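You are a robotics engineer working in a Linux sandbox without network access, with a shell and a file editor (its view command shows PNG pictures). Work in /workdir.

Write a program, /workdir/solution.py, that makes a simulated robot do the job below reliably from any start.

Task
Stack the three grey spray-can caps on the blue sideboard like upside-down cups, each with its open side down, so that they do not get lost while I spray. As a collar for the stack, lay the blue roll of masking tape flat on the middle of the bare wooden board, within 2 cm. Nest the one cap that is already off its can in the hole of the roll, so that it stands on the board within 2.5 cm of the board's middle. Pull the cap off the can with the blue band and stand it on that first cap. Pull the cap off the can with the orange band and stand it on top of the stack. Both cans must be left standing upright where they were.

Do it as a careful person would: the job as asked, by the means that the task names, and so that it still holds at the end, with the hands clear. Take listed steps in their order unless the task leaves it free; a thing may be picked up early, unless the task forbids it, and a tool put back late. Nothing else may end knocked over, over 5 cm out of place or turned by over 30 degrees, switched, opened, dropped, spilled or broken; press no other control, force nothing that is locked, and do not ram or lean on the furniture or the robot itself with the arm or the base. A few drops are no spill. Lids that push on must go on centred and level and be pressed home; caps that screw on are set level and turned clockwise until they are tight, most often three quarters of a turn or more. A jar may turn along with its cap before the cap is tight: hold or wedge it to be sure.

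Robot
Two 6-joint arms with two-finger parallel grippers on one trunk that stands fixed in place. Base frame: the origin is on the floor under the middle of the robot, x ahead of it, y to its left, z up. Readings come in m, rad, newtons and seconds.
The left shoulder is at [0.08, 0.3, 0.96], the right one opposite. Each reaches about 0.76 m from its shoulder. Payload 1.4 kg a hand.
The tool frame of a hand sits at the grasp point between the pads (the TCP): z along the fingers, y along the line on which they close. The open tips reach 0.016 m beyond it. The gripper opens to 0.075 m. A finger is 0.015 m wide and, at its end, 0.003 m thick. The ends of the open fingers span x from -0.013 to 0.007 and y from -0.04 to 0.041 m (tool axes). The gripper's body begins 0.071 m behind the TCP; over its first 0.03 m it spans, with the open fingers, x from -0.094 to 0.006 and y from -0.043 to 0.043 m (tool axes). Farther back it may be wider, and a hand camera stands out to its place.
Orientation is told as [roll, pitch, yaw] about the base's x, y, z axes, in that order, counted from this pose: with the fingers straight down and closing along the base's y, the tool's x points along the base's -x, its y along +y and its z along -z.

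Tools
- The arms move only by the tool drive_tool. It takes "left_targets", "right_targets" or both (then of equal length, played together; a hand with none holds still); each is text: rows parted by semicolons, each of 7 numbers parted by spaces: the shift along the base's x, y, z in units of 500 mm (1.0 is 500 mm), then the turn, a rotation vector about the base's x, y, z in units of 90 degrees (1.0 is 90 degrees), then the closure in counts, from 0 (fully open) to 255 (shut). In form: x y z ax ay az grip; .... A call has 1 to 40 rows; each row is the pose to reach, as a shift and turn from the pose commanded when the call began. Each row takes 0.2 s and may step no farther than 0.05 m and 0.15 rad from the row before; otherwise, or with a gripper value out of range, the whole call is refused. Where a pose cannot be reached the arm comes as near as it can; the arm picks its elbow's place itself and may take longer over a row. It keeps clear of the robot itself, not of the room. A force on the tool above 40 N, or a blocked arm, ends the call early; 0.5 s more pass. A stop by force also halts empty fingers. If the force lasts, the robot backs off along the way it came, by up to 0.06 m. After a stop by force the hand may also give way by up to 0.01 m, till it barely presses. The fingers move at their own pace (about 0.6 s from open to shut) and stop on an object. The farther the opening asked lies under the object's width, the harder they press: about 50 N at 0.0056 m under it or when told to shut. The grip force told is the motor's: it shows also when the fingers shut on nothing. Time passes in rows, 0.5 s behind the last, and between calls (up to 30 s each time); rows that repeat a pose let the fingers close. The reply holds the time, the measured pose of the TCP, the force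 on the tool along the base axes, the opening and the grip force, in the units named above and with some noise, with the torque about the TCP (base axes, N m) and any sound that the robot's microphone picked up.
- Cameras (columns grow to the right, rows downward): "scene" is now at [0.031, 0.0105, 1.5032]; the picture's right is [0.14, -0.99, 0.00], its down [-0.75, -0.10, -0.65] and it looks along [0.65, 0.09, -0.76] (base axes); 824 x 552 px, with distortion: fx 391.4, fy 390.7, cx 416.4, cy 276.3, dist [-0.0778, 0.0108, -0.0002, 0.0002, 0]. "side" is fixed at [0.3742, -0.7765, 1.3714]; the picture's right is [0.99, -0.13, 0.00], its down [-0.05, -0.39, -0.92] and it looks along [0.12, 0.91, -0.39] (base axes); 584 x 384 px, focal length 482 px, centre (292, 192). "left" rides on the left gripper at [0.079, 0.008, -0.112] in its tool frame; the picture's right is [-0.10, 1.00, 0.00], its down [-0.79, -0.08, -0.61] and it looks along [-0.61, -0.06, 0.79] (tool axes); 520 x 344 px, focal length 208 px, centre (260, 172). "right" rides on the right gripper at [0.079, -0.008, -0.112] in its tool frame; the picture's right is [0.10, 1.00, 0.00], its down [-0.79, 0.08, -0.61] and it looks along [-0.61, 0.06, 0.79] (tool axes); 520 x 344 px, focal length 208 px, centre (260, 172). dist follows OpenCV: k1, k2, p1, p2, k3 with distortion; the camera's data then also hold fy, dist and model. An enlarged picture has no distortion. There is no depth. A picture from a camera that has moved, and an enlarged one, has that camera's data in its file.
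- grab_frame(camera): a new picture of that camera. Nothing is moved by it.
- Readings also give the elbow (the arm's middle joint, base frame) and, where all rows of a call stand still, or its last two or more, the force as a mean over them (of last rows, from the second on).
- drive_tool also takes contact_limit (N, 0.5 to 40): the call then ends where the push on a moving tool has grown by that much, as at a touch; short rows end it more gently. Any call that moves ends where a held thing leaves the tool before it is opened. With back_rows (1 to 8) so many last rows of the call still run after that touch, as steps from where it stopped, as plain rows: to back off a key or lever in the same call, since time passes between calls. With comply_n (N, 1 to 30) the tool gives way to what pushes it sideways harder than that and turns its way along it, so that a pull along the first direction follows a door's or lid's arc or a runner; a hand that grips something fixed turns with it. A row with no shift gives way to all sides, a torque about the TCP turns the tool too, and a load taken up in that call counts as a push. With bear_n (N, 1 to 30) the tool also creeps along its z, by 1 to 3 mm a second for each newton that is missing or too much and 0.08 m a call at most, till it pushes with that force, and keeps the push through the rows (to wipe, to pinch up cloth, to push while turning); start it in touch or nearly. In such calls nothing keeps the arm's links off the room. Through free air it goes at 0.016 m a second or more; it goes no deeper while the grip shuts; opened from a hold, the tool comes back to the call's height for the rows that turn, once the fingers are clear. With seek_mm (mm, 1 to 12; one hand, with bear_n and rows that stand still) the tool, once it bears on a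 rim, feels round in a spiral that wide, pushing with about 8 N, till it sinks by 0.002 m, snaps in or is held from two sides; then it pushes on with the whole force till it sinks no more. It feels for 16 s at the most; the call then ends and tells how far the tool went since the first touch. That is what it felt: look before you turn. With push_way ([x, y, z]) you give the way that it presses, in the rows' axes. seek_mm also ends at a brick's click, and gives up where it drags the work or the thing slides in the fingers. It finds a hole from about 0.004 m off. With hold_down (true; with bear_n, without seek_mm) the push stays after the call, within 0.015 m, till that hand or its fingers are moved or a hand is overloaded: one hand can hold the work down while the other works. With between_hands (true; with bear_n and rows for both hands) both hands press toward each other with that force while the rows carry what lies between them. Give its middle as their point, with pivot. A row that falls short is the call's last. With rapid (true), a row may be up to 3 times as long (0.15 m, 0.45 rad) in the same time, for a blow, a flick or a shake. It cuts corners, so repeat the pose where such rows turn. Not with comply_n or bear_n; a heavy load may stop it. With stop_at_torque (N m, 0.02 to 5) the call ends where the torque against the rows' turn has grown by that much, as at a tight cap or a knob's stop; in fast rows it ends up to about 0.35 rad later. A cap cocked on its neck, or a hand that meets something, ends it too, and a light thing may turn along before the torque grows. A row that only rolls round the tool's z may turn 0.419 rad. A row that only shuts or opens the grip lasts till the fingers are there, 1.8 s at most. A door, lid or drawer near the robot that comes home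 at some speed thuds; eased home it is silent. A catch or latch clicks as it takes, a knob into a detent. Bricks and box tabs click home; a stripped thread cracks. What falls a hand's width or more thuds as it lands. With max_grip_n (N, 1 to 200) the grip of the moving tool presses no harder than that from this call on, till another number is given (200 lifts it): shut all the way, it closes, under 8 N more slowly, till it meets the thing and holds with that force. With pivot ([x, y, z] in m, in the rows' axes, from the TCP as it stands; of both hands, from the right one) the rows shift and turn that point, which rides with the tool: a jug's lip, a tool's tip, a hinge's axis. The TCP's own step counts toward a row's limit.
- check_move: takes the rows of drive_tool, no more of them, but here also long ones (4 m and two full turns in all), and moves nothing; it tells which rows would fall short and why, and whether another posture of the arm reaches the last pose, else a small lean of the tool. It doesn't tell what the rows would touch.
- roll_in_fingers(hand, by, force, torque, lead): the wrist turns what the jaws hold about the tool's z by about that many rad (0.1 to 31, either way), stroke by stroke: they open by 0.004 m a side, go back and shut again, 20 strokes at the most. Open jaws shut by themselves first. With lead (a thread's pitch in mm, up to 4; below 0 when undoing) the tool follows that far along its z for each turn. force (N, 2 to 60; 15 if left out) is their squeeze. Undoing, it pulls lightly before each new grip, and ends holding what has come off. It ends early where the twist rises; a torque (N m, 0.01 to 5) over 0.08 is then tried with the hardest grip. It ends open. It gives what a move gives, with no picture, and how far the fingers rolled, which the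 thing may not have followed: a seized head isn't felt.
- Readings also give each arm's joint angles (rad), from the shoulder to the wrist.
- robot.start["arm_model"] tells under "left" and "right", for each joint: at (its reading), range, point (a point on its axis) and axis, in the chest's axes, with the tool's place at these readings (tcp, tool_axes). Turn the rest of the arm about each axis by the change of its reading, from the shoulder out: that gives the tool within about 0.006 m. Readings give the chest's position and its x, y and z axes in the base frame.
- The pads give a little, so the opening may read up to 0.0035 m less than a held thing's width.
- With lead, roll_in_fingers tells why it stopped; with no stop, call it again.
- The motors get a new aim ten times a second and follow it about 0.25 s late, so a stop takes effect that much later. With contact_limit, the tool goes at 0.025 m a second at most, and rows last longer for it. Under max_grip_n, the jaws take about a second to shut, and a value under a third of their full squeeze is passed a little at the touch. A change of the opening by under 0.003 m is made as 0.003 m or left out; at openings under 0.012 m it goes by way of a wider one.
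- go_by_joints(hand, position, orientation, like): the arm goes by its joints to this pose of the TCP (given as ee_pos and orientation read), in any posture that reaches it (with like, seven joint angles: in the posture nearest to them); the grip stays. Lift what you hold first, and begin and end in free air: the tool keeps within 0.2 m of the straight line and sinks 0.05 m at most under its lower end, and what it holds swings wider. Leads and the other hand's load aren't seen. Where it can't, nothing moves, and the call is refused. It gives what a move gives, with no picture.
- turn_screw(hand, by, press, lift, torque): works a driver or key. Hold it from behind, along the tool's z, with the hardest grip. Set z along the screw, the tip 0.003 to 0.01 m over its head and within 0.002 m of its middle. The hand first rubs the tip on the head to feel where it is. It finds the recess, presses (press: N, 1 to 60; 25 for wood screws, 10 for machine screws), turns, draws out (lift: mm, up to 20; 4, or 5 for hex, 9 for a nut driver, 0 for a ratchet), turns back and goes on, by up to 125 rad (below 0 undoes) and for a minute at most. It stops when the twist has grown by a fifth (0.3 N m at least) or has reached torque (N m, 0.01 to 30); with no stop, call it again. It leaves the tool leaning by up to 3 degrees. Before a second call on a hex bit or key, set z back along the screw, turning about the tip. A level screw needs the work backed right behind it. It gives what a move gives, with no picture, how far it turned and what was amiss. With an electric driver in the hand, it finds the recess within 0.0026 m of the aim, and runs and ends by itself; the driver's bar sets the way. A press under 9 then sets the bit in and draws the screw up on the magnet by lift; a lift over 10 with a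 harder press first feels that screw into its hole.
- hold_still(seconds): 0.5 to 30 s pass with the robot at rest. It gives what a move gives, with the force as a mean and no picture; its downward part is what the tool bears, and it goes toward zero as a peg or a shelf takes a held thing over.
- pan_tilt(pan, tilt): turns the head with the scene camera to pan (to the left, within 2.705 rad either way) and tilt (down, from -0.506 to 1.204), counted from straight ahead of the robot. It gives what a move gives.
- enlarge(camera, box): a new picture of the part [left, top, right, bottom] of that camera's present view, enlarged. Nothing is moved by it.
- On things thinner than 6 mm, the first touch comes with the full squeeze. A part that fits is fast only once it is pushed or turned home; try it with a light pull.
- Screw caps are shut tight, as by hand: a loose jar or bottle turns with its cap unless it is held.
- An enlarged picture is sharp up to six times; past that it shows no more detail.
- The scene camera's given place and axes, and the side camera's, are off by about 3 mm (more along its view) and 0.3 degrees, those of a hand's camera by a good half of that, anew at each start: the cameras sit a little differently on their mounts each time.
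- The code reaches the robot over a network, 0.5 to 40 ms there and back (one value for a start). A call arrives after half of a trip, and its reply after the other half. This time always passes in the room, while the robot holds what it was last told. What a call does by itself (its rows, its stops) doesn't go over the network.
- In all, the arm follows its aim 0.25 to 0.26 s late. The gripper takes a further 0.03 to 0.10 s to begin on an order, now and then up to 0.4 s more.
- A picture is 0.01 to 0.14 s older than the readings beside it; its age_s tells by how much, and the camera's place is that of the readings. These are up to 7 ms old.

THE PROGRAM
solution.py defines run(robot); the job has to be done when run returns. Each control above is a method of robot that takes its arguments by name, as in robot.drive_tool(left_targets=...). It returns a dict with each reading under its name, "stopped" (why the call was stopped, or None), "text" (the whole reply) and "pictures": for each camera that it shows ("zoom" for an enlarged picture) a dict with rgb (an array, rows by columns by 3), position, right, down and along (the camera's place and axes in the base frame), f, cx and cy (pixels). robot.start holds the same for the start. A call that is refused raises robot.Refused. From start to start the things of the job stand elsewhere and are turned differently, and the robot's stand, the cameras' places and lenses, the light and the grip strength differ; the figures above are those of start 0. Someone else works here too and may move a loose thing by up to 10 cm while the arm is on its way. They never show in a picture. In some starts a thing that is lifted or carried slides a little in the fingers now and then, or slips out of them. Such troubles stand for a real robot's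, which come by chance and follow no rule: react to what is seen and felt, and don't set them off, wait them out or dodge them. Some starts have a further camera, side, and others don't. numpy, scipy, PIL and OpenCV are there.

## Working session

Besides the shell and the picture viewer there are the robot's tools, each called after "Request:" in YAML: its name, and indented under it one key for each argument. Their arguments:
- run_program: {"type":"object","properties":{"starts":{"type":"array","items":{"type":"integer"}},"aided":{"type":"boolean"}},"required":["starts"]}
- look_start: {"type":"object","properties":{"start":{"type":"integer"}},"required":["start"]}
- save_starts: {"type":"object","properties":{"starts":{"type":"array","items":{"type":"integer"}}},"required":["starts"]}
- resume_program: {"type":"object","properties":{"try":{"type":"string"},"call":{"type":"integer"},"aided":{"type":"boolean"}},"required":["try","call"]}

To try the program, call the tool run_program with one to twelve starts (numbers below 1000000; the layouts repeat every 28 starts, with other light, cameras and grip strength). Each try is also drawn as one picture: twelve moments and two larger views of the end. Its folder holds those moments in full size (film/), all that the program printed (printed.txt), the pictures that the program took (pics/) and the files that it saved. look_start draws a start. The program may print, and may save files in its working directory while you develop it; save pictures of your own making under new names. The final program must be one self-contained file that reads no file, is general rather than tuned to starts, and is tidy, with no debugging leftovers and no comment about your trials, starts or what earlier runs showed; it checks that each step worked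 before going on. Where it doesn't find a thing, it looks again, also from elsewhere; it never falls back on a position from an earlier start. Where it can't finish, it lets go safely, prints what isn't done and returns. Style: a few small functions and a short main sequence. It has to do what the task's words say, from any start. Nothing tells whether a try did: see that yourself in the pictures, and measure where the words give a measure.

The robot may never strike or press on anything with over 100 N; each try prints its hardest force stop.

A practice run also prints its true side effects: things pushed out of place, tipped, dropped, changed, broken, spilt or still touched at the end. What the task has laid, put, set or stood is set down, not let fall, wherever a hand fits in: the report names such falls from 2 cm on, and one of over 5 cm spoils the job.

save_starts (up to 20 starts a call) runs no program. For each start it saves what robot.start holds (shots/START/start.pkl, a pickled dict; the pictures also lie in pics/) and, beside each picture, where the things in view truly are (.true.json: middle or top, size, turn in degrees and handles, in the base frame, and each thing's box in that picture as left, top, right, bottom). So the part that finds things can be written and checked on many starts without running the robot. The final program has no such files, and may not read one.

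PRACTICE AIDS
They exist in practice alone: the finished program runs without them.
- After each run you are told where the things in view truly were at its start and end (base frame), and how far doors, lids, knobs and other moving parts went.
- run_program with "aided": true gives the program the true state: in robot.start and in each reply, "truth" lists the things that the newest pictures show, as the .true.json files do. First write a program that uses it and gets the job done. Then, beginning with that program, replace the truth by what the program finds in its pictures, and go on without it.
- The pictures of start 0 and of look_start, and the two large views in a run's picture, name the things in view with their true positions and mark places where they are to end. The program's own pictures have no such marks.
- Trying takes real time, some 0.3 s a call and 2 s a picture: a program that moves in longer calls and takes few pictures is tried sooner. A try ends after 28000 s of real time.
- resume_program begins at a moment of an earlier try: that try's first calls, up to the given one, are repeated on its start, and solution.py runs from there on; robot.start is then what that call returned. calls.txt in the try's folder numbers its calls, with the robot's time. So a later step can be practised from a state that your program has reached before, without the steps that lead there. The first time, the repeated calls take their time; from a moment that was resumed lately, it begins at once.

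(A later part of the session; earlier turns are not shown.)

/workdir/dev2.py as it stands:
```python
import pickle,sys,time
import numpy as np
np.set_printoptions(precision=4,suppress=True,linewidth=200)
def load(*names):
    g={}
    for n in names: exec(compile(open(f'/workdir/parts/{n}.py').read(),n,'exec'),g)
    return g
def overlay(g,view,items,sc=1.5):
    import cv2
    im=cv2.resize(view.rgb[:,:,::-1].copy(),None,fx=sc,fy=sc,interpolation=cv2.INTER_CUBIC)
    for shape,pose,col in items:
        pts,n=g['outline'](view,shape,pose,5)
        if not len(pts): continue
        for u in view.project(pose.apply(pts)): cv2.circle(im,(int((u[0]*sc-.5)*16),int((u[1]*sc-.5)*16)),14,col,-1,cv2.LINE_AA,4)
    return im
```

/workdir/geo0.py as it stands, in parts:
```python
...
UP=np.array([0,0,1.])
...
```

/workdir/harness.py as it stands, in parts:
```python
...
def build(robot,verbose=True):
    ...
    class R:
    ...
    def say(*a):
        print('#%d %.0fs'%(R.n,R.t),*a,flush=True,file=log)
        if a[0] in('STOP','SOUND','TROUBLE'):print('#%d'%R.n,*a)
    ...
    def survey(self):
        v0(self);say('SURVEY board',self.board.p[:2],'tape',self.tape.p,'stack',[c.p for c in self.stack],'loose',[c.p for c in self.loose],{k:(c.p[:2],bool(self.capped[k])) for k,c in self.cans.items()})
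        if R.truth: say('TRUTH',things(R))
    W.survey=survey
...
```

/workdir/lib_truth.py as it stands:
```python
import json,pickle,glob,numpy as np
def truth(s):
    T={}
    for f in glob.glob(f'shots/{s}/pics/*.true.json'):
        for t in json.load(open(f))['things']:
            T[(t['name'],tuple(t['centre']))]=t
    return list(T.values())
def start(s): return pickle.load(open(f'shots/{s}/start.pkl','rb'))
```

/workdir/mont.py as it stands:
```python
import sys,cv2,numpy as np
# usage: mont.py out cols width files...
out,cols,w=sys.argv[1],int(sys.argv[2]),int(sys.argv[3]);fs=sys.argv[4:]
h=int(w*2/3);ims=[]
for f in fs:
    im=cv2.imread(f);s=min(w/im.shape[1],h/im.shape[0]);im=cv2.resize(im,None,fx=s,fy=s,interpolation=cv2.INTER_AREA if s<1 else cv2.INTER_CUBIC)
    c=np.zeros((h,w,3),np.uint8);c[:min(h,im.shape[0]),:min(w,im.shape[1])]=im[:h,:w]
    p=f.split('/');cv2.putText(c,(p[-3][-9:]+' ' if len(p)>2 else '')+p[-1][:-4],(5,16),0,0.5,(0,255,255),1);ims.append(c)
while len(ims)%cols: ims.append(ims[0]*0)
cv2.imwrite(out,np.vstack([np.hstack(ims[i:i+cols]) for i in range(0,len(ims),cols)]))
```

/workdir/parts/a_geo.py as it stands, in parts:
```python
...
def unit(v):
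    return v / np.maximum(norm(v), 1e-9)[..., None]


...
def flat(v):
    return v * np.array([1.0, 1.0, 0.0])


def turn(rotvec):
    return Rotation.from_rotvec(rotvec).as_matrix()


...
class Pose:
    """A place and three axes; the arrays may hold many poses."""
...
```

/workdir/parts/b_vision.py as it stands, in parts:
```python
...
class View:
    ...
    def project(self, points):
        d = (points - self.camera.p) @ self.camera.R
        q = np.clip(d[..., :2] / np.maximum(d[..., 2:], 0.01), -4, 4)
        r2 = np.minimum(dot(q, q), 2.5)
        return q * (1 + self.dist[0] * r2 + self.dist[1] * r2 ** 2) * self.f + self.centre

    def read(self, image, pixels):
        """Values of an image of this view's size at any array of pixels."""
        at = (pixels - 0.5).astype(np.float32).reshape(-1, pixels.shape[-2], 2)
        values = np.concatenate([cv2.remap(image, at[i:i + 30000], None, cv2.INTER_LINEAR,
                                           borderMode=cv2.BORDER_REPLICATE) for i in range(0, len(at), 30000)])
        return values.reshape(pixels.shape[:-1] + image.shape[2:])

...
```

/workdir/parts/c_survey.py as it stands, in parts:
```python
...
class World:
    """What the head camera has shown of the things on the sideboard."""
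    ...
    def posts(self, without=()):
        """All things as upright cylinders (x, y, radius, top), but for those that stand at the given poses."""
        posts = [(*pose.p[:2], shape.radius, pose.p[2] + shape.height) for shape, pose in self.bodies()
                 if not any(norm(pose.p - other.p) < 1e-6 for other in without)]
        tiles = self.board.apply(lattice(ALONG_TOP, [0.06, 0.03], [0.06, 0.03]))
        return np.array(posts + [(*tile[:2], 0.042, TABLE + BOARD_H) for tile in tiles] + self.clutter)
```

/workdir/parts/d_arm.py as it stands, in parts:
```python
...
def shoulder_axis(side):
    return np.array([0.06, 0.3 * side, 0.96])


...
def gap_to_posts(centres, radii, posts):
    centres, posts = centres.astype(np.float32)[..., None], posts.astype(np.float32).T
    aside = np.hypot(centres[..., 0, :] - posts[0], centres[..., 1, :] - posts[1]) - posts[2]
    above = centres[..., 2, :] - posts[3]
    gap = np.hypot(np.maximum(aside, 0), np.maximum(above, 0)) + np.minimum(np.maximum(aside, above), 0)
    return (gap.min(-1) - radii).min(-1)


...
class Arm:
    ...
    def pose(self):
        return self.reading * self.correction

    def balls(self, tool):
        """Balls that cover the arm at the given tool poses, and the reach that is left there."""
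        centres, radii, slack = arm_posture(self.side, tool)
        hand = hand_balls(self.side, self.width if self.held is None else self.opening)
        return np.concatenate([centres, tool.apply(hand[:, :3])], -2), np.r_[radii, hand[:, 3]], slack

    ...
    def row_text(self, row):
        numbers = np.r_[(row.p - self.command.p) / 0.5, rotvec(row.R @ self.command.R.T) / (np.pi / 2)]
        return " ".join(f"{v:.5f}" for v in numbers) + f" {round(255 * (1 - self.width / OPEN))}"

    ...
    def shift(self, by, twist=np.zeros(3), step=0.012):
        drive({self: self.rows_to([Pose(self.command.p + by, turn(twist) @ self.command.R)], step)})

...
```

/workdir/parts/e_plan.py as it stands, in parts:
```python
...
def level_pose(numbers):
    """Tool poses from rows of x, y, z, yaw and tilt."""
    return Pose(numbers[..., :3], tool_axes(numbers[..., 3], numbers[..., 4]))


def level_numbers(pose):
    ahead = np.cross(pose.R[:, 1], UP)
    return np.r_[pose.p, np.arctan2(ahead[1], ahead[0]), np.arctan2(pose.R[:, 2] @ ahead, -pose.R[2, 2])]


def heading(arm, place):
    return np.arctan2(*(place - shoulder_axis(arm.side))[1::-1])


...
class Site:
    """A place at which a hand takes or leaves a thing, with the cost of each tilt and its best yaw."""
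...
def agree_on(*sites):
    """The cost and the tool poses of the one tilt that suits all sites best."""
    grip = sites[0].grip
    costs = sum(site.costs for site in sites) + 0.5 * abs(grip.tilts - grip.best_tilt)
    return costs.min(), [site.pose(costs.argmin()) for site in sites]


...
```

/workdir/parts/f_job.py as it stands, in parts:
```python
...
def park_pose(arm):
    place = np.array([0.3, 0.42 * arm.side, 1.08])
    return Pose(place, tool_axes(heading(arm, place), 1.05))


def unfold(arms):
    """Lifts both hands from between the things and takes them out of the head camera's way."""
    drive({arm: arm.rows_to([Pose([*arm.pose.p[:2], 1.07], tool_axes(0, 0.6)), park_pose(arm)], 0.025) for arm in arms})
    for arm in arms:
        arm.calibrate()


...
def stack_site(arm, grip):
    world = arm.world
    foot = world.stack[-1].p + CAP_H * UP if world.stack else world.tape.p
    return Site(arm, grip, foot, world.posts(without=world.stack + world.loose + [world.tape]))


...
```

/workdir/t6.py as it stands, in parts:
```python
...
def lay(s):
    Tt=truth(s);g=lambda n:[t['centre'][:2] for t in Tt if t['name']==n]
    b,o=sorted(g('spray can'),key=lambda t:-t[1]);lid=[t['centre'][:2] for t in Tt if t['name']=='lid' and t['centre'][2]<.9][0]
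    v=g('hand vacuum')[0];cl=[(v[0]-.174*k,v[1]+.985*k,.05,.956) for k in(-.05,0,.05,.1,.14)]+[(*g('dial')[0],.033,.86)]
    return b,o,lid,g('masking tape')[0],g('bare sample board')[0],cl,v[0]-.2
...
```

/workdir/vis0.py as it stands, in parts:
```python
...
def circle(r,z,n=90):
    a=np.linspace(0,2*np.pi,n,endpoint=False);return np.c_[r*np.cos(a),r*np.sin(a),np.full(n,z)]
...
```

View /workdir/runs/012_start0/film.png

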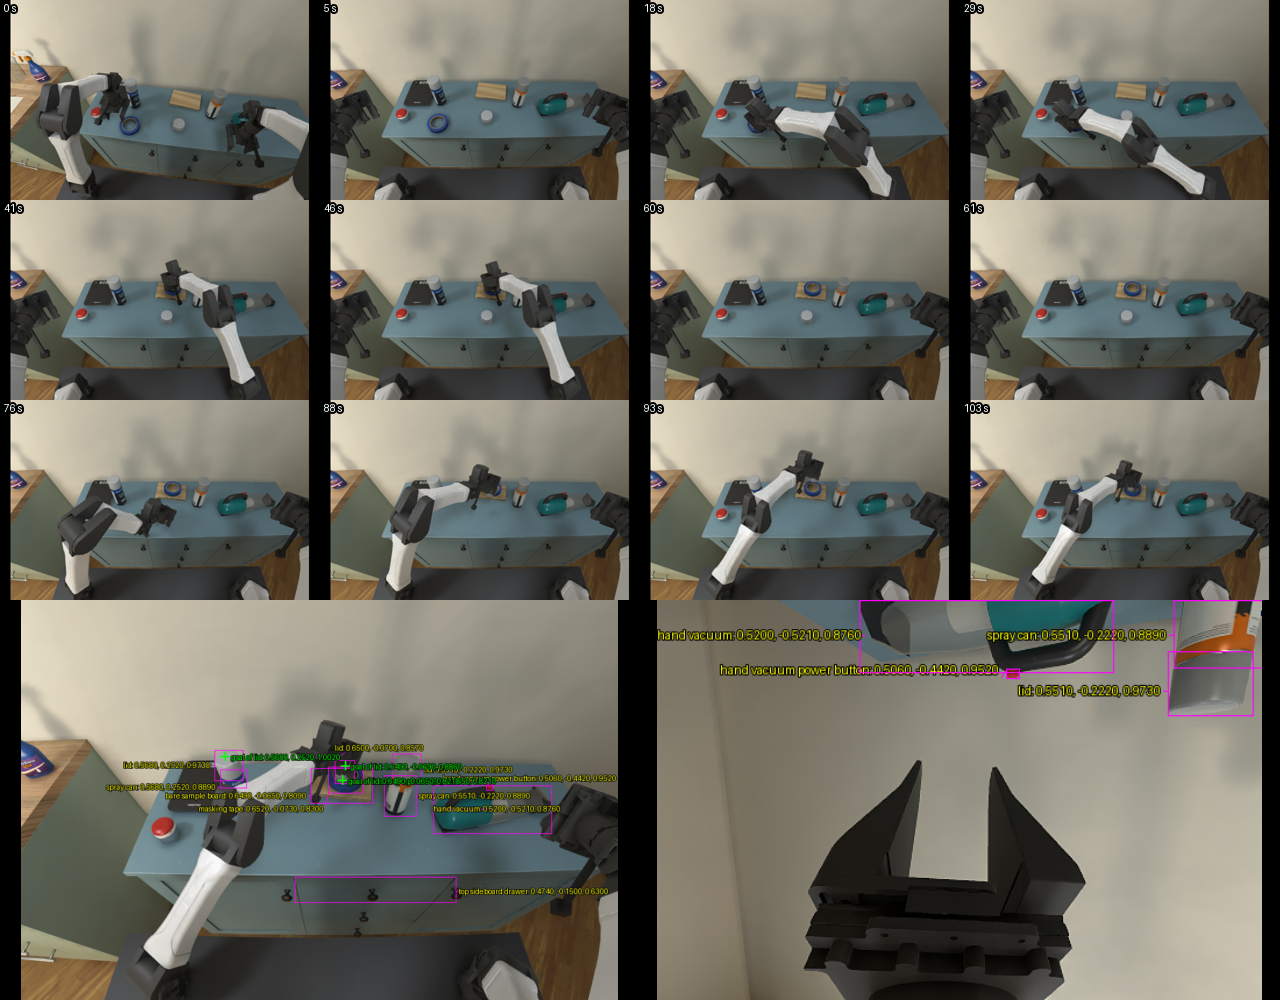

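```bash
cd /workdir && cp solution.py stub_main.py && cat > solution.py <<'E'
import sys; sys.path.insert(0,'/workdir')
import harness
def run(robot):
    g,robot=harness.build(robot);globals().update(g)
    w=World(robot);a,b=Arm(robot,w,'left'),Arm(robot,w,'right');a.other,b.other=b,a
    a.width=0
    out=unit(flat(a.pose.p-shoulder_axis(1)))
    print(a.pose.p,np.degrees(level_numbers(a.pose)[3:]),a.balls(a.pose)[2])
    a.shift(0.03*UP)
    r=robot.check_move(left_targets='; '.join(a.row_text(a.command+out*0.005*k) for k in range(1,16)));print(r['text'])
    print([round(float(a.balls(a.command+out*0.005*k)[2])*1e3) for k in range(1,16)])
    for i in range(14):
        a.shift(0.005*out);r=RR.last
        print(a.pose.p,np.degrees(level_numbers(a.pose)[3:]).round(1),'lead',((a.command.p-a.reading.p)*1e3).round(),'slack %.1f %.1f'%(a.balls(a.command)[2]*1e3,a.balls(a.pose)[2]*1e3),r['left_joint angles'][1:5],[l[:200] for l in r['text'].split('\n') if ':' not in l[:22]])
E
```

```text
(no output)
```

Request:
resume_program:
  try: "runs/012_start0"
  call: 82

```text
start 0: the program ran to its end; ended at 102 s after 16 calls; force stops 0; side effects: spray paint/cap is still touched; picture: runs/013_start0/film.png
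truly, at the start (base frame, m): masking tape middle [0.41, 0.242, 0.812], turned -73.0 degrees; bare sample board middle [0.649, -0.065, 0.809], turned -98.0 degrees; lid middle [0.44, -0.03, 0.826], turned 90.0 degrees; spray can middle [0.568, 0.252, 0.889], turned -36.0 degrees; lid middle [0.568, 0.252, 0.973], turned -36.0 degrees; spray can middle [0.551, -0.222, 0.889], turned 77.0 degrees; lid middle [0.551, -0.222, 0.973], turned 77.0 degrees; dial middle [0.45, 0.45, 0.848], turned to 0.0 degrees (shut 0.0, open 355.0); kitchen timer middle [0.45, 0.45, 0.817], turned 90.0 degrees; kitchen scale middle [0.64, 0.4, 0.809], turned 90.0 degrees; hand vacuum middle [0.52, -0.521, 0.876], turned 100.0 degrees; top sideboard drawer middle [0.474, -0.15, 0.63], slid to 0.0 (shut 0.0, open 0.308)
truly, at the end (base frame, m): masking tape middle [0.652, -0.073, 0.83], turned -103.0 degrees; bare sample board middle [0.649, -0.065, 0.809], turned -98.0 degrees; lid middle [0.644, -0.063, 0.901], turned 99.0 degrees; spray can middle [0.568, 0.252, 0.889], turned -36.0 degrees; lid middle [0.568, 0.252, 0.973], turned -36.0 degrees; spray can middle [0.551, -0.222, 0.889], turned 77.0 degrees; lid middle [0.551, -0.222, 0.973], turned 77.0 degrees; hand vacuum power button middle [0.506, -0.442, 0.952], slid to -0.0 (shut 0.0, open 0.002); hand vacuum middle [0.52, -0.521, 0.876], turned 100.0 degrees; top sideboard drawer middle [0.474, -0.15, 0.63], slid to 0.0 (shut 0.0, open 0.308)
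truly, parts that move: dial turns from 0 (shut) to 355 (open) degrees: 0 at the start, 0 to 0 on the way, 0 at the end; top sideboard drawer slides from 0 (shut) to 308 (open) mm: 0 at the start, 0 to 0 on the way, 0 at the end; left sideboard door turns from 0 (shut) to 108 (open) degrees: 0 at the start, 0 to 0 on the way, 0 at the end; hand vacuum power button slides from 0 (shut) to 2 (open) mm: -0 at the start, -0 to -0 on the way, -0 at the end
ed; short by 0.005 m and 0.0 rad)', "left joints allow a turn about the tool's z of: [2.094, -1.92]"]
[ 0.6446 -0.053   0.9105] [-31.8  52.7] lead [ 18. -11.  23.] slack -18.2 0.0 [1.264, 0.0, 0.34, 0.618] ['left hand out of reach, approached as far as the arm can: row 1 (row 1: the arm is stretched; short by 0.005 m and 0.0 rad)', "left joints allow a turn about the tool's z of: [2.094, -1.92]"]
[ 0.6448 -0.053   0.9095] [-31.8  52.7] lead [ 23. -14.  24.] slack -23.1 0.1 [1.264, 0.0, 0.347, 0.611] ['left hand out of reach, approached as far as the arm can: row 1 (row 1: the arm is stretched; short by 0.005 m and 0.0 rad)', "left joints allow a turn about the tool's z of: [2.094, -1.92]"]
[ 0.6468 -0.0537  0.9204] [-31.9  53.9] lead [ 25. -16.  13.] slack -27.9 -0.2 [1.257, 0.0, 0.332, 0.613] ['left hand out of reach, approached as far as the arm can: row 1 (row 1: the arm is stretched; short by 0.005 m and 0.0 rad)', "left joints allow a turn about the tool's z of: [2.094, -1.92]"]
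[ 0.6474 -0.0547  0.9245] [-31.9  54.5] lead [ 28. -17.   9.] slack -32.7 0.1 [1.257, 0.0, 0.323, 0.613] ['left hand out of reach, approached as far as the arm can: row 1 (row 1: the arm is stretched; short by 0.005 m and 0.0 rad)', "left joints allow a turn about the tool's z of: [2.094, -1.92]"]
[ 0.6494 -0.0559  0.9359] [-32.2  55.9] lead [ 31. -19.  -3.] slack -37.5 -0.2 [1.244, 0.0, 0.318, 0.606] ['left hand out of reach, approached as far as the arm can: row 1 (row 1: the arm is stretched; short by 0.005 m and 0.0 rad)', "left joints allow a turn about the tool's z of: [2.094, -1.92]"]
[ 0.649  -0.0556  0.9355] [-32.   55.7] lead [ 35. -22.  -2.] slack -42.3 -0.2 [1.248, 0.0, 0.309, 0.613] ['left hand out of reach, approached as far as the arm can: row 1 (row 1: the arm is stretched; short by 0.005 m and 0.0 rad)', "left joints allow a turn about the tool's z of: [2.094, -1.92]"]
[ 0.6505 -0.0568  0.9378] [-32.1  56.4] lead [ 38. -23.  -5.] slack -47.1 -0.1 [1.255, 0.0, 0.293, 0.609] ['left hand out of reach, approached as far as the arm can: row 1 (row 1: the arm is stretched; short by 0.005 m and 0.0 rad)', "left joints allow a turn about the tool's z of: [0.524, -0.524]"]
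[ 0.6462 -0.0541  0.914 ] [-31.9  53.3] lead [ 47. -28.  19.] slack -52.0 -0.4 [1.293, 0.0, 0.276, 0.642] ['left hand out of reach, approached as far as the arm can: row 1 (row 1: the arm is stretched; short by 0.004 m and 0.0 rad)', "left joints allow a turn about the tool's z of: [0.524, -0.524]"]
```

```bash
cd /workdir && head -c 4200 runs/013_start0/printed.txt | cut -c1-420; cat kin.py | head -40
```

```text
[ 0.6331 -0.0463  0.903 ] [-32.0329  54.9535] 0.023274645851448006
left hand would fall short: row 4, 5, 6, 7, 8, 9, 10, 11, 12, 13, 14, 15 (row 4: the arm is stretched; short by 0.005 m and 0.0 rad; no clear posture reaches the last pose from here)
[11, 6, 1, -4, -9, -13, -18, -23, -28, -33, -37, -42, -47, -52, -57]
[ 0.6387 -0.0489  0.9359] [-32.   55.3] lead [-1.  0. -3.] slack 10.5 9.9 [1.077, 0.0, 0.641, 0.459] ["left joints allow a turn about the tool's z of: [2.094, -1.92]"]
[ 0.6415 -0.0512  0.9284] [-31.9  54.3] lead [ 0. -0.  5.] slack 5.7 4.7 [1.143, 0.0, 0.529, 0.522] ["left joints allow a turn about the tool's z of: [2.094, -1.92]"]
[ 0.6423 -0.0514  0.9092] [-31.9  52.1] lead [ 4. -3. 24.] slack 0.9 0.9 [1.244, 0.0, 0.38, 0.609] ["left joints allow a turn about the tool's z of: [2.094, -1.92]"]
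[ 0.6456 -0.0535  0.915 ] [-31.9  53.3] lead [ 5. -3. 18.] slack -3.8 0.2 [1.262, 0.0, 0.335, 0.614] ['left hand out of reach, approached as far as the arm can: row 1 (row 1: the arm is stretched; short by 0.004 m and 0.0 rad)', "left joints allow a turn about the tool's z of: [0.524, -0.524]"]
[ 0.6444 -0.0531  0.9104] [-31.8  52.7] lead [10. -6. 23.] slack -8.6 0.2 [1.262, 0.0, 0.346, 0.614] ['left hand out of reach, approached as far as the arm can: row 1 (row 1: the arm is stretched; short by 0.005 m and 0.0 rad)', "left joints allow a turn about the tool's z of: [2.094, -1.92]"]
[ 0.6446 -0.053   0.9104] [-31.8  52.7] lead [14. -9. 23.] slack -13.4 0.1 [1.264, 0.0, 0.34, 0.618] ['left hand out of reach, approached as far as the arm can: row 1 (row 1: the arm is stretched; short by 0.005 m and 0.0 rad)', "left joints allow a turn about the tool's z of: [2.094, -1.92]"]
[ 0.6446 -0.053   0.9105] [-31.8  52.7] lead [ 18. -11.  23.] slack -18.2 0.0 [1.264, 0.0, 0.34, 0.618] ['left hand out of reach, approached as far as the arm can: row 1 (row 1: the arm is stretched; short by 0.005 m and 0.0 rad)', "left joints allow a turn about the tool's z of: [2.094, -1.92]"]
[ 0.6448 -0.053   0.9095] [-31.8  52.7] lead [ 23. -14.  24.] slack -23.1 0.1 [1.264, 0.0, 0.347, 0.611] ['left hand out of reach, approached as far as the arm can: row 1 (row 1: the arm is stretched; short by 0.005 m and 0.0 rad)', "left joints allow a turn about the tool's z of: [2.094, -1.92]"]
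[ 0.6468 -0.0537  0.9204] [-31.9  53.9] lead [ 25. -16.  13.] slack -27.9 -0.2 [1.257, 0.0, 0.332, 0.613] ['left hand out of reach, approached as far as the arm can: row 1 (row 1: the arm is stretched; short by 0.005 m and 0.0 rad)', "left joints allow a turn about the tool's z of: [2.094, -1.92]"]
[ 0.6474 -0.0547  0.9245] [-31.9  54.5] lead [ 28. -17.   9.] slack -32.7 0.1 [1.257, 0.0, 0.323, 0.613] ['left hand out of reach, approached as far as the arm can: row 1 (row 1: the arm is stretched; short by 0.005 m and 0.0 rad)', "left joints allow a turn about the tool's z of: [2.094, -1.92]"]
[ 0.6494 -0.0559  0.9359] [-32.2  55.9] lead [ 31. -19.  -3.] slack -37.5 -0.2 [1.244, 0.0, 0.318, 0.606] ['left hand out of reach, approached as far as the arm can: row 1 (row 1: the arm is stretched; short by 0.005 m and 0.0 rad)', "left joints allow a turn about the tool's z of: [2.094, -1.92]"]
[ 0.649  -0.0556  0.9355] [-32.   55.7] lead [ 35. -22.  -2.] slack -42.3 -0.2 [1.248, 0.0, 0.309, 0.613] ['left hand out of reach, approached as far as the arm can: row 1 (row 1: the arm is stretched; short by 0.005 m and 0.0 rad)', "left joints allow a turn about the tool's z of: [2.094, -1.92]"]
[ 0.6505 -0.0568  0.9378] [-32.1  56.4] lead [ 38. -23.  -5.] slack -47.1 -0.1 [1.255, 0.0, 0.293, 0.609] ['left hand out of reach, approached as far as the arm can: row 1 (row 1: the arm is stretched; short by 0.005 m and 0.0 rad)', "left joints allow a turn about the tool's z of: [0.524, -0.524]"]
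[ 0.6462 -0.0541  0.914 ] [-31.9  53.3] lead [ 47. -28.  19.] slack -52.0 -0.4 [1.293, 0.0, 0.276, 0.642] ['left hand out of reach, approached as far as the arm can: row 1 (row 1: the arm is stretched; short by 0.004 m and 0.0 rad)', "left joints allow a turn about the tool's z of: [0.524, -0.524]"]
import numpy as np
from scipy.spatial.transform import Rotation as Rot
from scipy.optimize import least_squares
CH=np.array([0,0,0.96])
def fk(m,q,full=False):
    R=np.eye(3);t=np.zeros(3);pts=[];axs=[]
    for a,p,ax,qi in zip(m['at'],m['point'],m['axis'],q):
        p=np.array(p);ax=np.array(ax,float)
        pts.append(R@p+t+CH);axs.append(R@ax)
        if not ax.any(): continue
        Ri=Rot.from_rotvec(ax/np.linalg.norm(ax)*(qi-a)).as_matrix()
        t=R@(p-Ri@p)+t;R=R@Ri
    P=R@np.array(m['tcp'])+t+CH;A=R@np.array(m['tool_axes']).T
    return (P,A,pts,axs) if full else (P,A)
R0=np.diag([-1.,1,-1])
def toolR(yaw,tilt,roll=0):
    return Rot.from_euler('z',yaw).as_matrix()@Rot.from_euler('y',-tilt).as_matrix()@R0@Rot.from_euler('z',roll).as_matrix()
def ik(m,P,A,q0=None):
    idx=[0,1,3,4,5,6];rg=np.array(m['range'])[idx]
    q=np.array(m['at'] if q0 is None else q0,float)
    def f(x):
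        q[idx]=x;p,a=fk(m,q)
        return np.r_[p-P,0.2*Rot.from_matrix(a@A.T).as_rotvec()]
    r=least_squares(f,np.clip(q[idx],rg[:,0]+1e-3,rg[:,1]-1e-3),bounds=(rg[:,0],rg[:,1]),max_nfev=60)
    q[idx]=r.x
    return q.copy(),np.linalg.norm(r.fun)
```

```bash
cd /workdir && cat > t13.py <<'E'
from dev2 import *
globals().update(load('a_geo','b_vision','c_survey','d_arm','e_plan','f_job'))
from t6 import lay
import lib_truth
class Rb: start=lib_truth.start(0)
def world(s):
    b,o,lid,tape,bd,cl,edge=lay(s);w=World(None);T=lib_truth.truth(s)
    yaw=np.radians([t['yaw'] for t in T if t['name']=='bare sample board'][0])
    w.board=Pose([*bd,.8],turn(yaw*UP));w.tape=Pose([*tape,.8]);w.loose=[Pose([*lid,.8])]
    w.cans={'blue':Pose([*b,.8]),'orange':Pose([*o,.8])};w.capped={'blue':True,'orange':True};w.clutter=[tuple(c) for c in cl]
    w.front=min(b[0],o[0],lid[0],tape[0])
    arms=Arm(Rb,w,'left'),Arm(Rb,w,'right');arms[0].other,arms[1].other=arms[::-1]
    for a in arms:a.reading=a.command=park_pose(a)
    return w,arms
def desc(arm,cost,tool,posts):
    c,r,sl=arm.balls(tool);n=level_numbers(tool)
    return '%s c%4.1f y%3d t%2d s%3d g%3d f%3d'%(arm.name[0],min(cost,99),np.degrees(n[3]-heading(arm,tool.p)),np.degrees(n[4]).round(),sl*1e3,gap_to_posts(c,r,posts)*1e3,((c[:-16,2]-r[:-16]).min()-.8)*1e3)
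if __name__=='__main__':
  a=world(0)[1][0];print(a.balls(level_pose(np.array([.65,-.071,.904,np.radians(-32),np.radians(59)])))[2])
  for s in range(28):
    w,arms=world(s);goal=w.board.p+BOARD_H*UP;posts=w.posts(without=[w.tape]);hi=posts[posts[:,3]>goal[2]];out='%2d'%s
    c,(pick,put),arm=min([(*agree_on(Site(a,g,w.tape.p,posts),Site(a,g,goal,hi)),a) for a in arms for g in TAPE_GRIPS],key=lambda p:p[0])
    out+=' '+desc(arm,c,put,hi);w.tape=Pose(goal);w.loose=[]
    for lv in range(3):
        c,(put,),arm=min([(*agree_on(stack_site(a,LOOSE_GRIP)),a) for a in arms],key=lambda p:p[0])
        out+=' | '+desc(arm,c,put,w.posts(without=w.stack+[w.tape]));w.stack.append(Pose(goal+lv*CAP_H*UP))
        if lv<2:w.capped[['blue','orange'][lv]]=False
    print(out)
E
python3 t13.py
```

```text
0.010932660774478076
 0 r c 0.0 y -4 t44 s 27 g 34 f 53 | r c 0.0 y  0 t56 s 72 g 33 f 43 | r c 0.0 y  0 t56 s 61 g 51 f 95 | r c 0.0 y  0 t56 s 44 g 52 f146
 1 r c 0.1 y-24 t46 s 26 g 32 f 47 | r c 0.1 y-10 t56 s 88 g 33 f 43 | r c 0.1 y-10 t56 s 77 g 65 f 95 | r c 0.0 y -5 t56 s 61 g 57 f146
 2 r c 0.0 y  4 t44 s 34 g 49 f 53 | l c 0.0 y  0 t56 s 54 g 33 f 43 | l c 0.0 y  0 t56 s 43 g 84 f 95 | l c 0.0 y  0 t56 s 27 g121 f146
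 3 l c 0.0 y  9 t46 s 20 g 33 f 47 | r c 0.0 y  0 t56 s 34 g 33 f 43 | r c 0.0 y  0 t56 s 24 g 84 f 95 | r c 0.0 y  0 t58 s 16 g104 f141
 4 l c 0.0 y  4 t46 s 20 g 45 f 47 | r c 0.0 y  0 t56 s 22 g 33 f 43 | r c 0.0 y  0 t58 s 19 g 84 f 89 | r c 0.1 y  0 t62 s 19 g 95 f130
 5 r c 9.0 y -8 t62 s 10 g  2 f  6 | r c 1.2 y-30 t70 s 14 g 13 f  7 | r c 0.5 y-30 t72 s 13 g 29 f 54 | r c 0.3 y-20 t72 s 17 g 53 f105
 6 l c 0.6 y-11 t52 s 15 g 23 f 32 | l c 0.0 y  5 t56 s 20 g 31 f 43 | l c 0.0 y  0 t58 s 18 g 80 f 89 | l c 0.1 y  0 t62 s 18 g 81 f130
 7 l c 0.0 y -4 t44 s 60 g 87 f 53 | l c 0.0 y  0 t56 s106 g 33 f 43 | l c 0.0 y  0 t56 s 94 g 84 f 95 | l c 0.0 y  0 t56 s 76 g124 f146
 8 l c 0.0 y  4 t48 s 23 g 50 f 42 | l c 0.0 y  0 t56 s 54 g 33 f 43 | l c 0.0 y  0 t56 s 43 g 84 f 95 | l c 0.0 y  0 t56 s 27 g 89 f146
 9 l c 0.1 y -6 t50 s 21 g 36 f 37 | l c 0.0 y  0 t56 s 36 g 33 f 43 | l c 0.0 y  0 t56 s 26 g 84 f 95 | r c 0.0 y  0 t56 s 60 g 63 f146
10 r c 0.6 y  1 t56 s 18 g 33 f 21 | r c 0.0 y  0 t56 s 16 g 33 f 43 | r c 0.0 y  0 t60 s 20 g 67 f 84 | r c 0.1 y  0 t64 s 20 g110 f125
11 l c 0.0 y -4 t48 s 21 g 60 f 42 | l c 0.0 y  0 t56 s 51 g 33 f 43 | l c 0.0 y  0 t56 s 40 g 84 f 95 | l c 0.0 y  0 t56 s 24 g135 f146
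12 r c 0.0 y -4 t44 s 33 g 40 f 53 | r c 0.0 y  0 t56 s 78 g 33 f 43 | r c 0.0 y  0 t56 s 67 g 73 f 95 | r c 0.0 y  0 t56 s 50 g 74 f146
13 r c 0.5 y  6 t54 s 18 g 34 f 27 | r c 0.0 y -5 t56 s 19 g 29 f 43 | r c 0.1 y -5 t58 s 16 g 52 f 89 | r c 0.1 y -5 t62 s 16 g 53 f130
14 l c 0.2 y-10 t44 s 33 g 33 f 53 | l c 0.0 y  0 t56 s 69 g 33 f 43 | l c 0.0 y  0 t56 s 58 g 76 f 95 | l c 0.0 y  0 t56 s 41 g 79 f146
15 l c 0.2 y  4 t48 s 19 g 28 f 42 | l c 0.2 y 20 t52 s 25 g 32 f 54 | l c 0.1 y 20 t56 s 28 g 49 f 95 | l c 0.2 y 20 t58 s 20 g 50 f141
16 r c 0.0 y -4 t46 s 27 g 61 f 47 | l c 0.0 y  0 t56 s 44 g 33 f 43 | l c 0.0 y  0 t56 s 33 g 84 f 95 | l c 0.0 y  0 t56 s 18 g135 f146
17 l c 0.1 y  4 t50 s 23 g 54 f 37 | r c 0.0 y  0 t56 s 39 g 33 f 43 | r c 0.0 y  0 t56 s 29 g 84 f 95 | l c 0.0 y  0 t56 s 19 g 68 f146
18 l c 0.1 y  4 t44 s 23 g 52 f 53 | r c 0.0 y  0 t58 s 16 g 33 f 38 | r c 0.1 y  0 t62 s 21 g 72 f 79 | r c 0.1 y  0 t66 s 21 g103 f120
19 l c 0.1 y  4 t50 s 18 g 61 f 37 | r c 0.0 y  0 t60 s 15 g 33 f 33 | l c 0.0 y  5 t56 s 30 g 44 f 95 | l c 0.0 y  0 t56 s 15 g 48 f146
20 r c 0.0 y -4 t46 s 25 g 63 f 47 | l c 0.0 y  0 t56 s 55 g 33 f 43 | l c 0.0 y  0 t56 s 44 g 84 f 95 | l c 0.0 y  0 t56 s 28 g120 f146
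21 l c 0.0 y  4 t44 s 27 g 67 f 53 | l c 0.0 y  0 t56 s 73 g 33 f 43 | l c 0.0 y  0 t56 s 61 g 73 f 95 | l c 0.0 y  0 t56 s 45 g 73 f146
22 r c 0.1 y -4 t44 s 60 g 29 f 53 | r c 0.1 y -5 t54 s 98 g 32 f 49 | l c 0.0 y  0 t60 s 16 g 73 f 84 | r c 0.0 y -5 t56 s 75 g 57 f146
23 l c 0.1 y  0 t48 s 19 g 29 f 42 | l c 0.0 y  0 t56 s 45 g 33 f 43 | l c 0.0 y  0 t56 s 34 g 65 f 95 | l c 0.0 y  0 t56 s 19 g 65 f146
24 r c 0.5 y 11 t52 s 17 g 24 f 32 | r c 0.1 y -5 t54 s 16 g 32 f 49 | r c 0.1 y -5 t58 s 19 g 62 f 89 | r c 0.1 y -5 t62 s 19 g 73 f130
25 r c 0.2 y 16 t50 s 23 g 31 f 37 | l c 0.0 y  0 t56 s 30 g 33 f 43 | l c 0.0 y  0 t56 s 20 g 78 f 95 | r c 0.0 y  0 t58 s 17 g 74 f141
26 r c 0.1 y-19 t44 s 26 g 37 f 53 | r c 0.0 y  0 t56 s 91 g 33 f 43 | r c 0.0 y  0 t56 s 79 g 84 f 95 | r c 0.0 y  0 t56 s 62 g 90 f146
27 l c 0.2 y  4 t44 s 58 g 59 f 53 | l c 0.1 y 10 t52 s 87 g 31 f 54 | l c 0.1 y 10 t56 s 89 g 40 f 95 | l c 0.1 y 10 t56 s 71 g 40 f146
```

```bash
cd /workdir && python3 - <<'E'
p='/workdir/harness.py';s=open(p).read()
s=s.replace("        if R.truth: say('TRUTH'","""        v=self.view;im=v.rgb[:,:,::-1].copy();im[self.unexplained>0]//=2
        for x,y,r,top in self.clutter:
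            a,b=v.project(np.array([[x,y,.8],[x,y,top]])).astype(int);cv2.line(im,tuple(a),tuple(b),(0,255,255),1);cv2.circle(im,tuple(a),2,(0,0,255),-1)
        cv2.imwrite('fits/%03d_survey.jpg'%R.n,im)
        if R.truth: say('TRUTH'""")
open(p,'w').write(s)
E
cat > solution.py <<'E'
import sys; sys.path.insert(0,'/workdir')
import harness
def run(robot):
    g,robot=harness.build(robot);globals().update(g)
    w=World(robot);a,b=Arm(robot,w,'left'),Arm(robot,w,'right');a.other,b.other=b,a
    unfold((a,b));w.survey()
E
```

```text
(no output)
```

Request:
run_program:
  starts: [0,5,10,15]
  aided: true

```text
start 0: the program ran to its end; ended at 9 s after 11 calls; force stops 0; side effects: none; picture: runs/014_start0/film.png
truly, at the start (base frame, m): masking tape middle [0.41, 0.242, 0.812], turned -73.0 degrees; bare sample board middle [0.649, -0.065, 0.809], turned -98.0 degrees; lid middle [0.44, -0.03, 0.826], turned 90.0 degrees; spray can middle [0.568, 0.252, 0.889], turned -36.0 degrees; lid middle [0.568, 0.252, 0.973], turned -36.0 degrees; spray can middle [0.551, -0.222, 0.889], turned 77.0 degrees; lid middle [0.551, -0.222, 0.973], turned 77.0 degrees; dial middle [0.45, 0.45, 0.848], turned to 0.0 degrees (shut 0.0, open 355.0); kitchen timer middle [0.45, 0.45, 0.817], turned 90.0 degrees; kitchen scale middle [0.64, 0.4, 0.809], turned 90.0 degrees; hand vacuum middle [0.52, -0.521, 0.876], turned 100.0 degrees; top sideboard drawer middle [0.474, -0.15, 0.63], slid to 0.0 (shut 0.0, open 0.308)
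truly, at the end (base frame, m): masking tape middle [0.41, 0.242, 0.812], turned -73.0 degrees; bare sample board middle [0.649, -0.065, 0.809], turned -98.0 degrees; lid middle [0.44, -0.03, 0.826], turned 90.0 degrees; spray can middle [0.568, 0.252, 0.889], turned -36.0 degrees; lid middle [0.568, 0.252, 0.973], turned -36.0 degrees; spray can middle [0.551, -0.222, 0.889], turned 77.0 degrees; lid middle [0.551, -0.222, 0.973], turned 77.0 degrees; hand vacuum power button middle [0.506, -0.442, 0.952], slid to -0.0 (shut 0.0, open 0.002); dial middle [0.45, 0.45, 0.848], turned to 0.0 degrees (shut 0.0, open 355.0); kitchen timer middle [0.45, 0.45, 0.817], turned 90.0 degrees; hand vacuum middle [0.52, -0.521, 0.876], turned 100.0 degrees
truly, parts that move: dial turns from 0 (shut) to 355 (open) degrees: 0 at the start, 0 to 0 on the way, 0 at the end; top sideboard drawer slides from 0 (shut) to 308 (open) mm: 0 at the start, 0 to 0 on the way, 0 at the end; hand vacuum power button slides from 0 (shut) to 2 (open) mm: -0 at the start, -0 to -0 on the way, -0 at the end

start 5: the program ran to its end; ended at 9 s after 11 calls; force stops 0; side effects: none; picture: runs/014_start5/film.png
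truly, at the start (base frame, m): masking tape middle [0.445, 0.148, 0.812], turned 115.0 degrees; bare sample board middle [0.731, -0.073, 0.809], turned 101.0 degrees; lid middle [0.503, -0.03, 0.826], turned 90.0 degrees; spray can middle [0.472, 0.29, 0.889], turned 139.0 degrees; lid middle [0.472, 0.29, 0.973], turned 139.0 degrees; spray can middle [0.527, -0.163, 0.889], turned -160.0 degrees; lid middle [0.527, -0.163, 0.973], turned -160.0 degrees; hand vacuum middle [0.57, -0.521, 0.876], turned 100.0 degrees; dial middle [0.513, 0.45, 0.848], turned to 0.0 degrees (shut 0.0, open 355.0); top sideboard drawer middle [0.524, -0.15, 0.63], slid to 0.0 (shut 0.0, open 0.308); kitchen scale middle [0.703, 0.4, 0.809], turned 90.0 degrees
truly, at the end (base frame, m): masking tape middle [0.445, 0.148, 0.812], turned 115.0 degrees; bare sample board middle [0.731, -0.073, 0.809], turned 101.0 degrees; lid middle [0.503, -0.03, 0.826], turned 90.0 degrees; spray can middle [0.472, 0.29, 0.889], turned 139.0 degrees; lid middle [0.472, 0.29, 0.973], turned 139.0 degrees; spray can middle [0.527, -0.163, 0.889], turned -160.0 degrees; lid middle [0.527, -0.163, 0.973], turned -160.0 degrees; hand vacuum power button middle [0.556, -0.442, 0.952], slid to -0.0 (shut 0.0, open 0.002); dial middle [0.513, 0.45, 0.848], turned to 0.0 degrees (shut 0.0, open 355.0); kitchen timer middle [0.513, 0.45, 0.817], turned 90.0 degrees; hand vacuum middle [0.57, -0.521, 0.876], turned 100.0 degrees
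truly, parts that move: dial turns from 0 (shut) to 355 (open) degrees: 0 at the start, 0 to 0 on the way, 0 at the end; top sideboard drawer slides from 0 (shut) to 308 (open) mm: 0 at the start, 0 to 0 on the way, 0 at the end; hand vacuum power button slides from 0 (shut) to 2 (open) mm: -0 at the start, -0 to -0 on the way, -0 at the end

start 10: the program ran to its end; ended at 9 s after 11 calls; force stops 0; side effects: none; picture: runs/014_start10/film.png
truly, at the start (base frame, m): masking tape middle [0.475, 0.014, 0.812], turned -90.0 degrees; bare sample board middle [0.699, -0.035, 0.809], turned 73.0 degrees; lid middle [0.46, -0.093, 0.826], turned 90.0 degrees; spray can middle [0.417, 0.182, 0.889], turned 137.0 degrees; lid middle [0.417, 0.182, 0.973], turned 137.0 degrees; spray can middle [0.412, -0.185, 0.889], turned 65.0 degrees; lid middle [0.412, -0.185, 0.973], turned 65.0 degrees; dial middle [0.47, 0.387, 0.848], turned to 0.0 degrees (shut 0.0, open 355.0); kitchen timer middle [0.47, 0.387, 0.817], turned 90.0 degrees; kitchen scale middle [0.66, 0.337, 0.809], turned 90.0 degrees; top sideboard drawer middle [0.524, -0.25, 0.63], slid to 0.0 (shut 0.0, open 0.308); hand vacuum middle [0.57, -0.621, 0.876], turned 100.0 degrees; kitchen scale tare button middle [0.746, 0.392, 0.819], slid to -0.0 (shut 0.0, open 0.002)
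truly, at the end (base frame, m): masking tape middle [0.475, 0.014, 0.812], turned -90.0 degrees; bare sample board middle [0.699, -0.035, 0.809], turned 73.0 degrees; lid middle [0.46, -0.093, 0.826], turned 90.0 degrees; spray can middle [0.417, 0.182, 0.889], turned 137.0 degrees; lid middle [0.417, 0.182, 0.973], turned 137.0 degrees; spray can middle [0.412, -0.185, 0.889], turned 65.0 degrees; lid middle [0.412, -0.185, 0.973], turned 65.0 degrees; dial middle [0.47, 0.387, 0.848], turned to 0.0 degrees (shut 0.0, open 355.0); hand vacuum power button middle [0.556, -0.542, 0.952], slid to -0.0 (shut 0.0, open 0.002); kitchen timer middle [0.47, 0.387, 0.817], turned 90.0 degrees; hand vacuum middle [0.57, -0.621, 0.876], turned 100.0 degrees
truly, parts that move: dial turns from 0 (shut) to 355 (open) degrees: 0 at the start, 0 to 0 on the way, 0 at the end; top sideboard drawer slides from 0 (shut) to 308 (open) mm: 0 at the start, 0 to 0 on the way, 0 at the end; kitchen scale tare button slides from 0 (shut) to 2 (open) mm: -0 at the start, -0 to -0 on the way, -0 at the end; hand vacuum power button slides from 0 (shut) to 2 (open) mm: -0 at the start, -0 to -0 on the way, -0 at the end

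start 15: the program ran to its end; ended at 9 s after 11 calls; force stops 0; side effects: none; picture: runs/014_start15/film.png
truly, at the start (base frame, m): masking tape middle [0.48, 0.057, 0.812], turned 62.0 degrees; bare sample board middle [0.687, 0.102, 0.809], turned -92.0 degrees; lid middle [0.46, -0.065, 0.826], turned 90.0 degrees; spray can middle [0.481, 0.187, 0.889], turned 16.0 degrees; lid middle [0.481, 0.187, 0.973], turned 16.0 degrees; spray can middle [0.607, -0.122, 0.889], turned 89.0 degrees; lid middle [0.607, -0.122, 0.973], turned 89.0 degrees; dial middle [0.47, 0.415, 0.848], turned to 0.0 degrees (shut 0.0, open 355.0); kitchen timer middle [0.47, 0.415, 0.817], turned 90.0 degrees; hand vacuum power button middle [0.556, -0.442, 0.952], slid to -0.0 (shut 0.0, open 0.002); hand vacuum middle [0.57, -0.521, 0.876], turned 100.0 degrees; kitchen scale middle [0.66, 0.365, 0.809], turned 90.0 degrees; top sideboard drawer middle [0.524, -0.15, 0.63], slid to 0.0 (shut 0.0, open 0.308)
truly, at the end (base frame, m): masking tape middle [0.48, 0.057, 0.812], turned 62.0 degrees; bare sample board middle [0.687, 0.102, 0.809], turned -92.0 degrees; lid middle [0.46, -0.065, 0.826], turned 90.0 degrees; spray can middle [0.481, 0.187, 0.889], turned 16.0 degrees; lid middle [0.481, 0.187, 0.973], turned 16.0 degrees; spray can middle [0.607, -0.122, 0.889], turned 89.0 degrees; lid middle [0.607, -0.122, 0.973], turned 89.0 degrees; dial middle [0.47, 0.415, 0.848], turned to 0.0 degrees (shut 0.0, open 355.0); hand vacuum power button middle [0.556, -0.442, 0.952], slid to -0.0 (shut 0.0, open 0.002); kitchen timer middle [0.47, 0.415, 0.817], turned 90.0 degrees; hand vacuum middle [0.57, -0.521, 0.876], turned 100.0 degrees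; kitchen scale middle [0.66, 0.365, 0.809], turned 90.0 degrees
truly, parts that move: dial turns from 0 (shut) to 355 (open) degrees: 0 at the start, 0 to 0 on the way, 0 at the end; hand vacuum power button slides from 0 (shut) to 2 (open) mm: -0 at the start, -0 to -0 on the way, -0 at the end; top sideboard drawer slides from 0 (shut) to 308 (open) mm: 0 at the start, 0 to 0 on the way, 0 at the end
```

```bash
cd /workdir && grep -h SURVEY runs/014_*/log.txt | cut -c1-260; python3 mont.py /tmp/m.png 2 824 runs/014_*/fits/*survey.jpg
```

```text
#11 6s SURVEY board [ 0.6499 -0.0649] tape [0.4108 0.2397 0.8   ] stack [] loose [array([ 0.4415, -0.0302,  0.8   ])] {'orange': (array([ 0.5512, -0.2198]), True), 'blue': (array([0.5657, 0.2495]), True)}
#11 6s SURVEY board [ 0.7072 -0.0383] tape [0.4803 0.0106 0.8   ] stack [] loose [array([ 0.4651, -0.0969,  0.8   ])] {'orange': (array([ 0.416 , -0.1892]), True), 'blue': (array([0.421 , 0.1799]), True)}
#11 6s SURVEY board [0.6824 0.0987] tape [0.4766 0.0538 0.8   ] stack [] loose [array([ 0.4569, -0.0679,  0.8   ])] {'orange': (array([ 0.603 , -0.1239]), True), 'blue': (array([0.4776, 0.1837]), True)}
#11 6s SURVEY board [ 0.7299 -0.0732] tape [0.4434 0.1484 0.8   ] stack [] loose [array([ 0.5014, -0.03  ,  0.8   ])] {'orange': (array([ 0.5253, -0.1632]), True), 'blue': (array([0.4706, 0.2907]), True)}
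```

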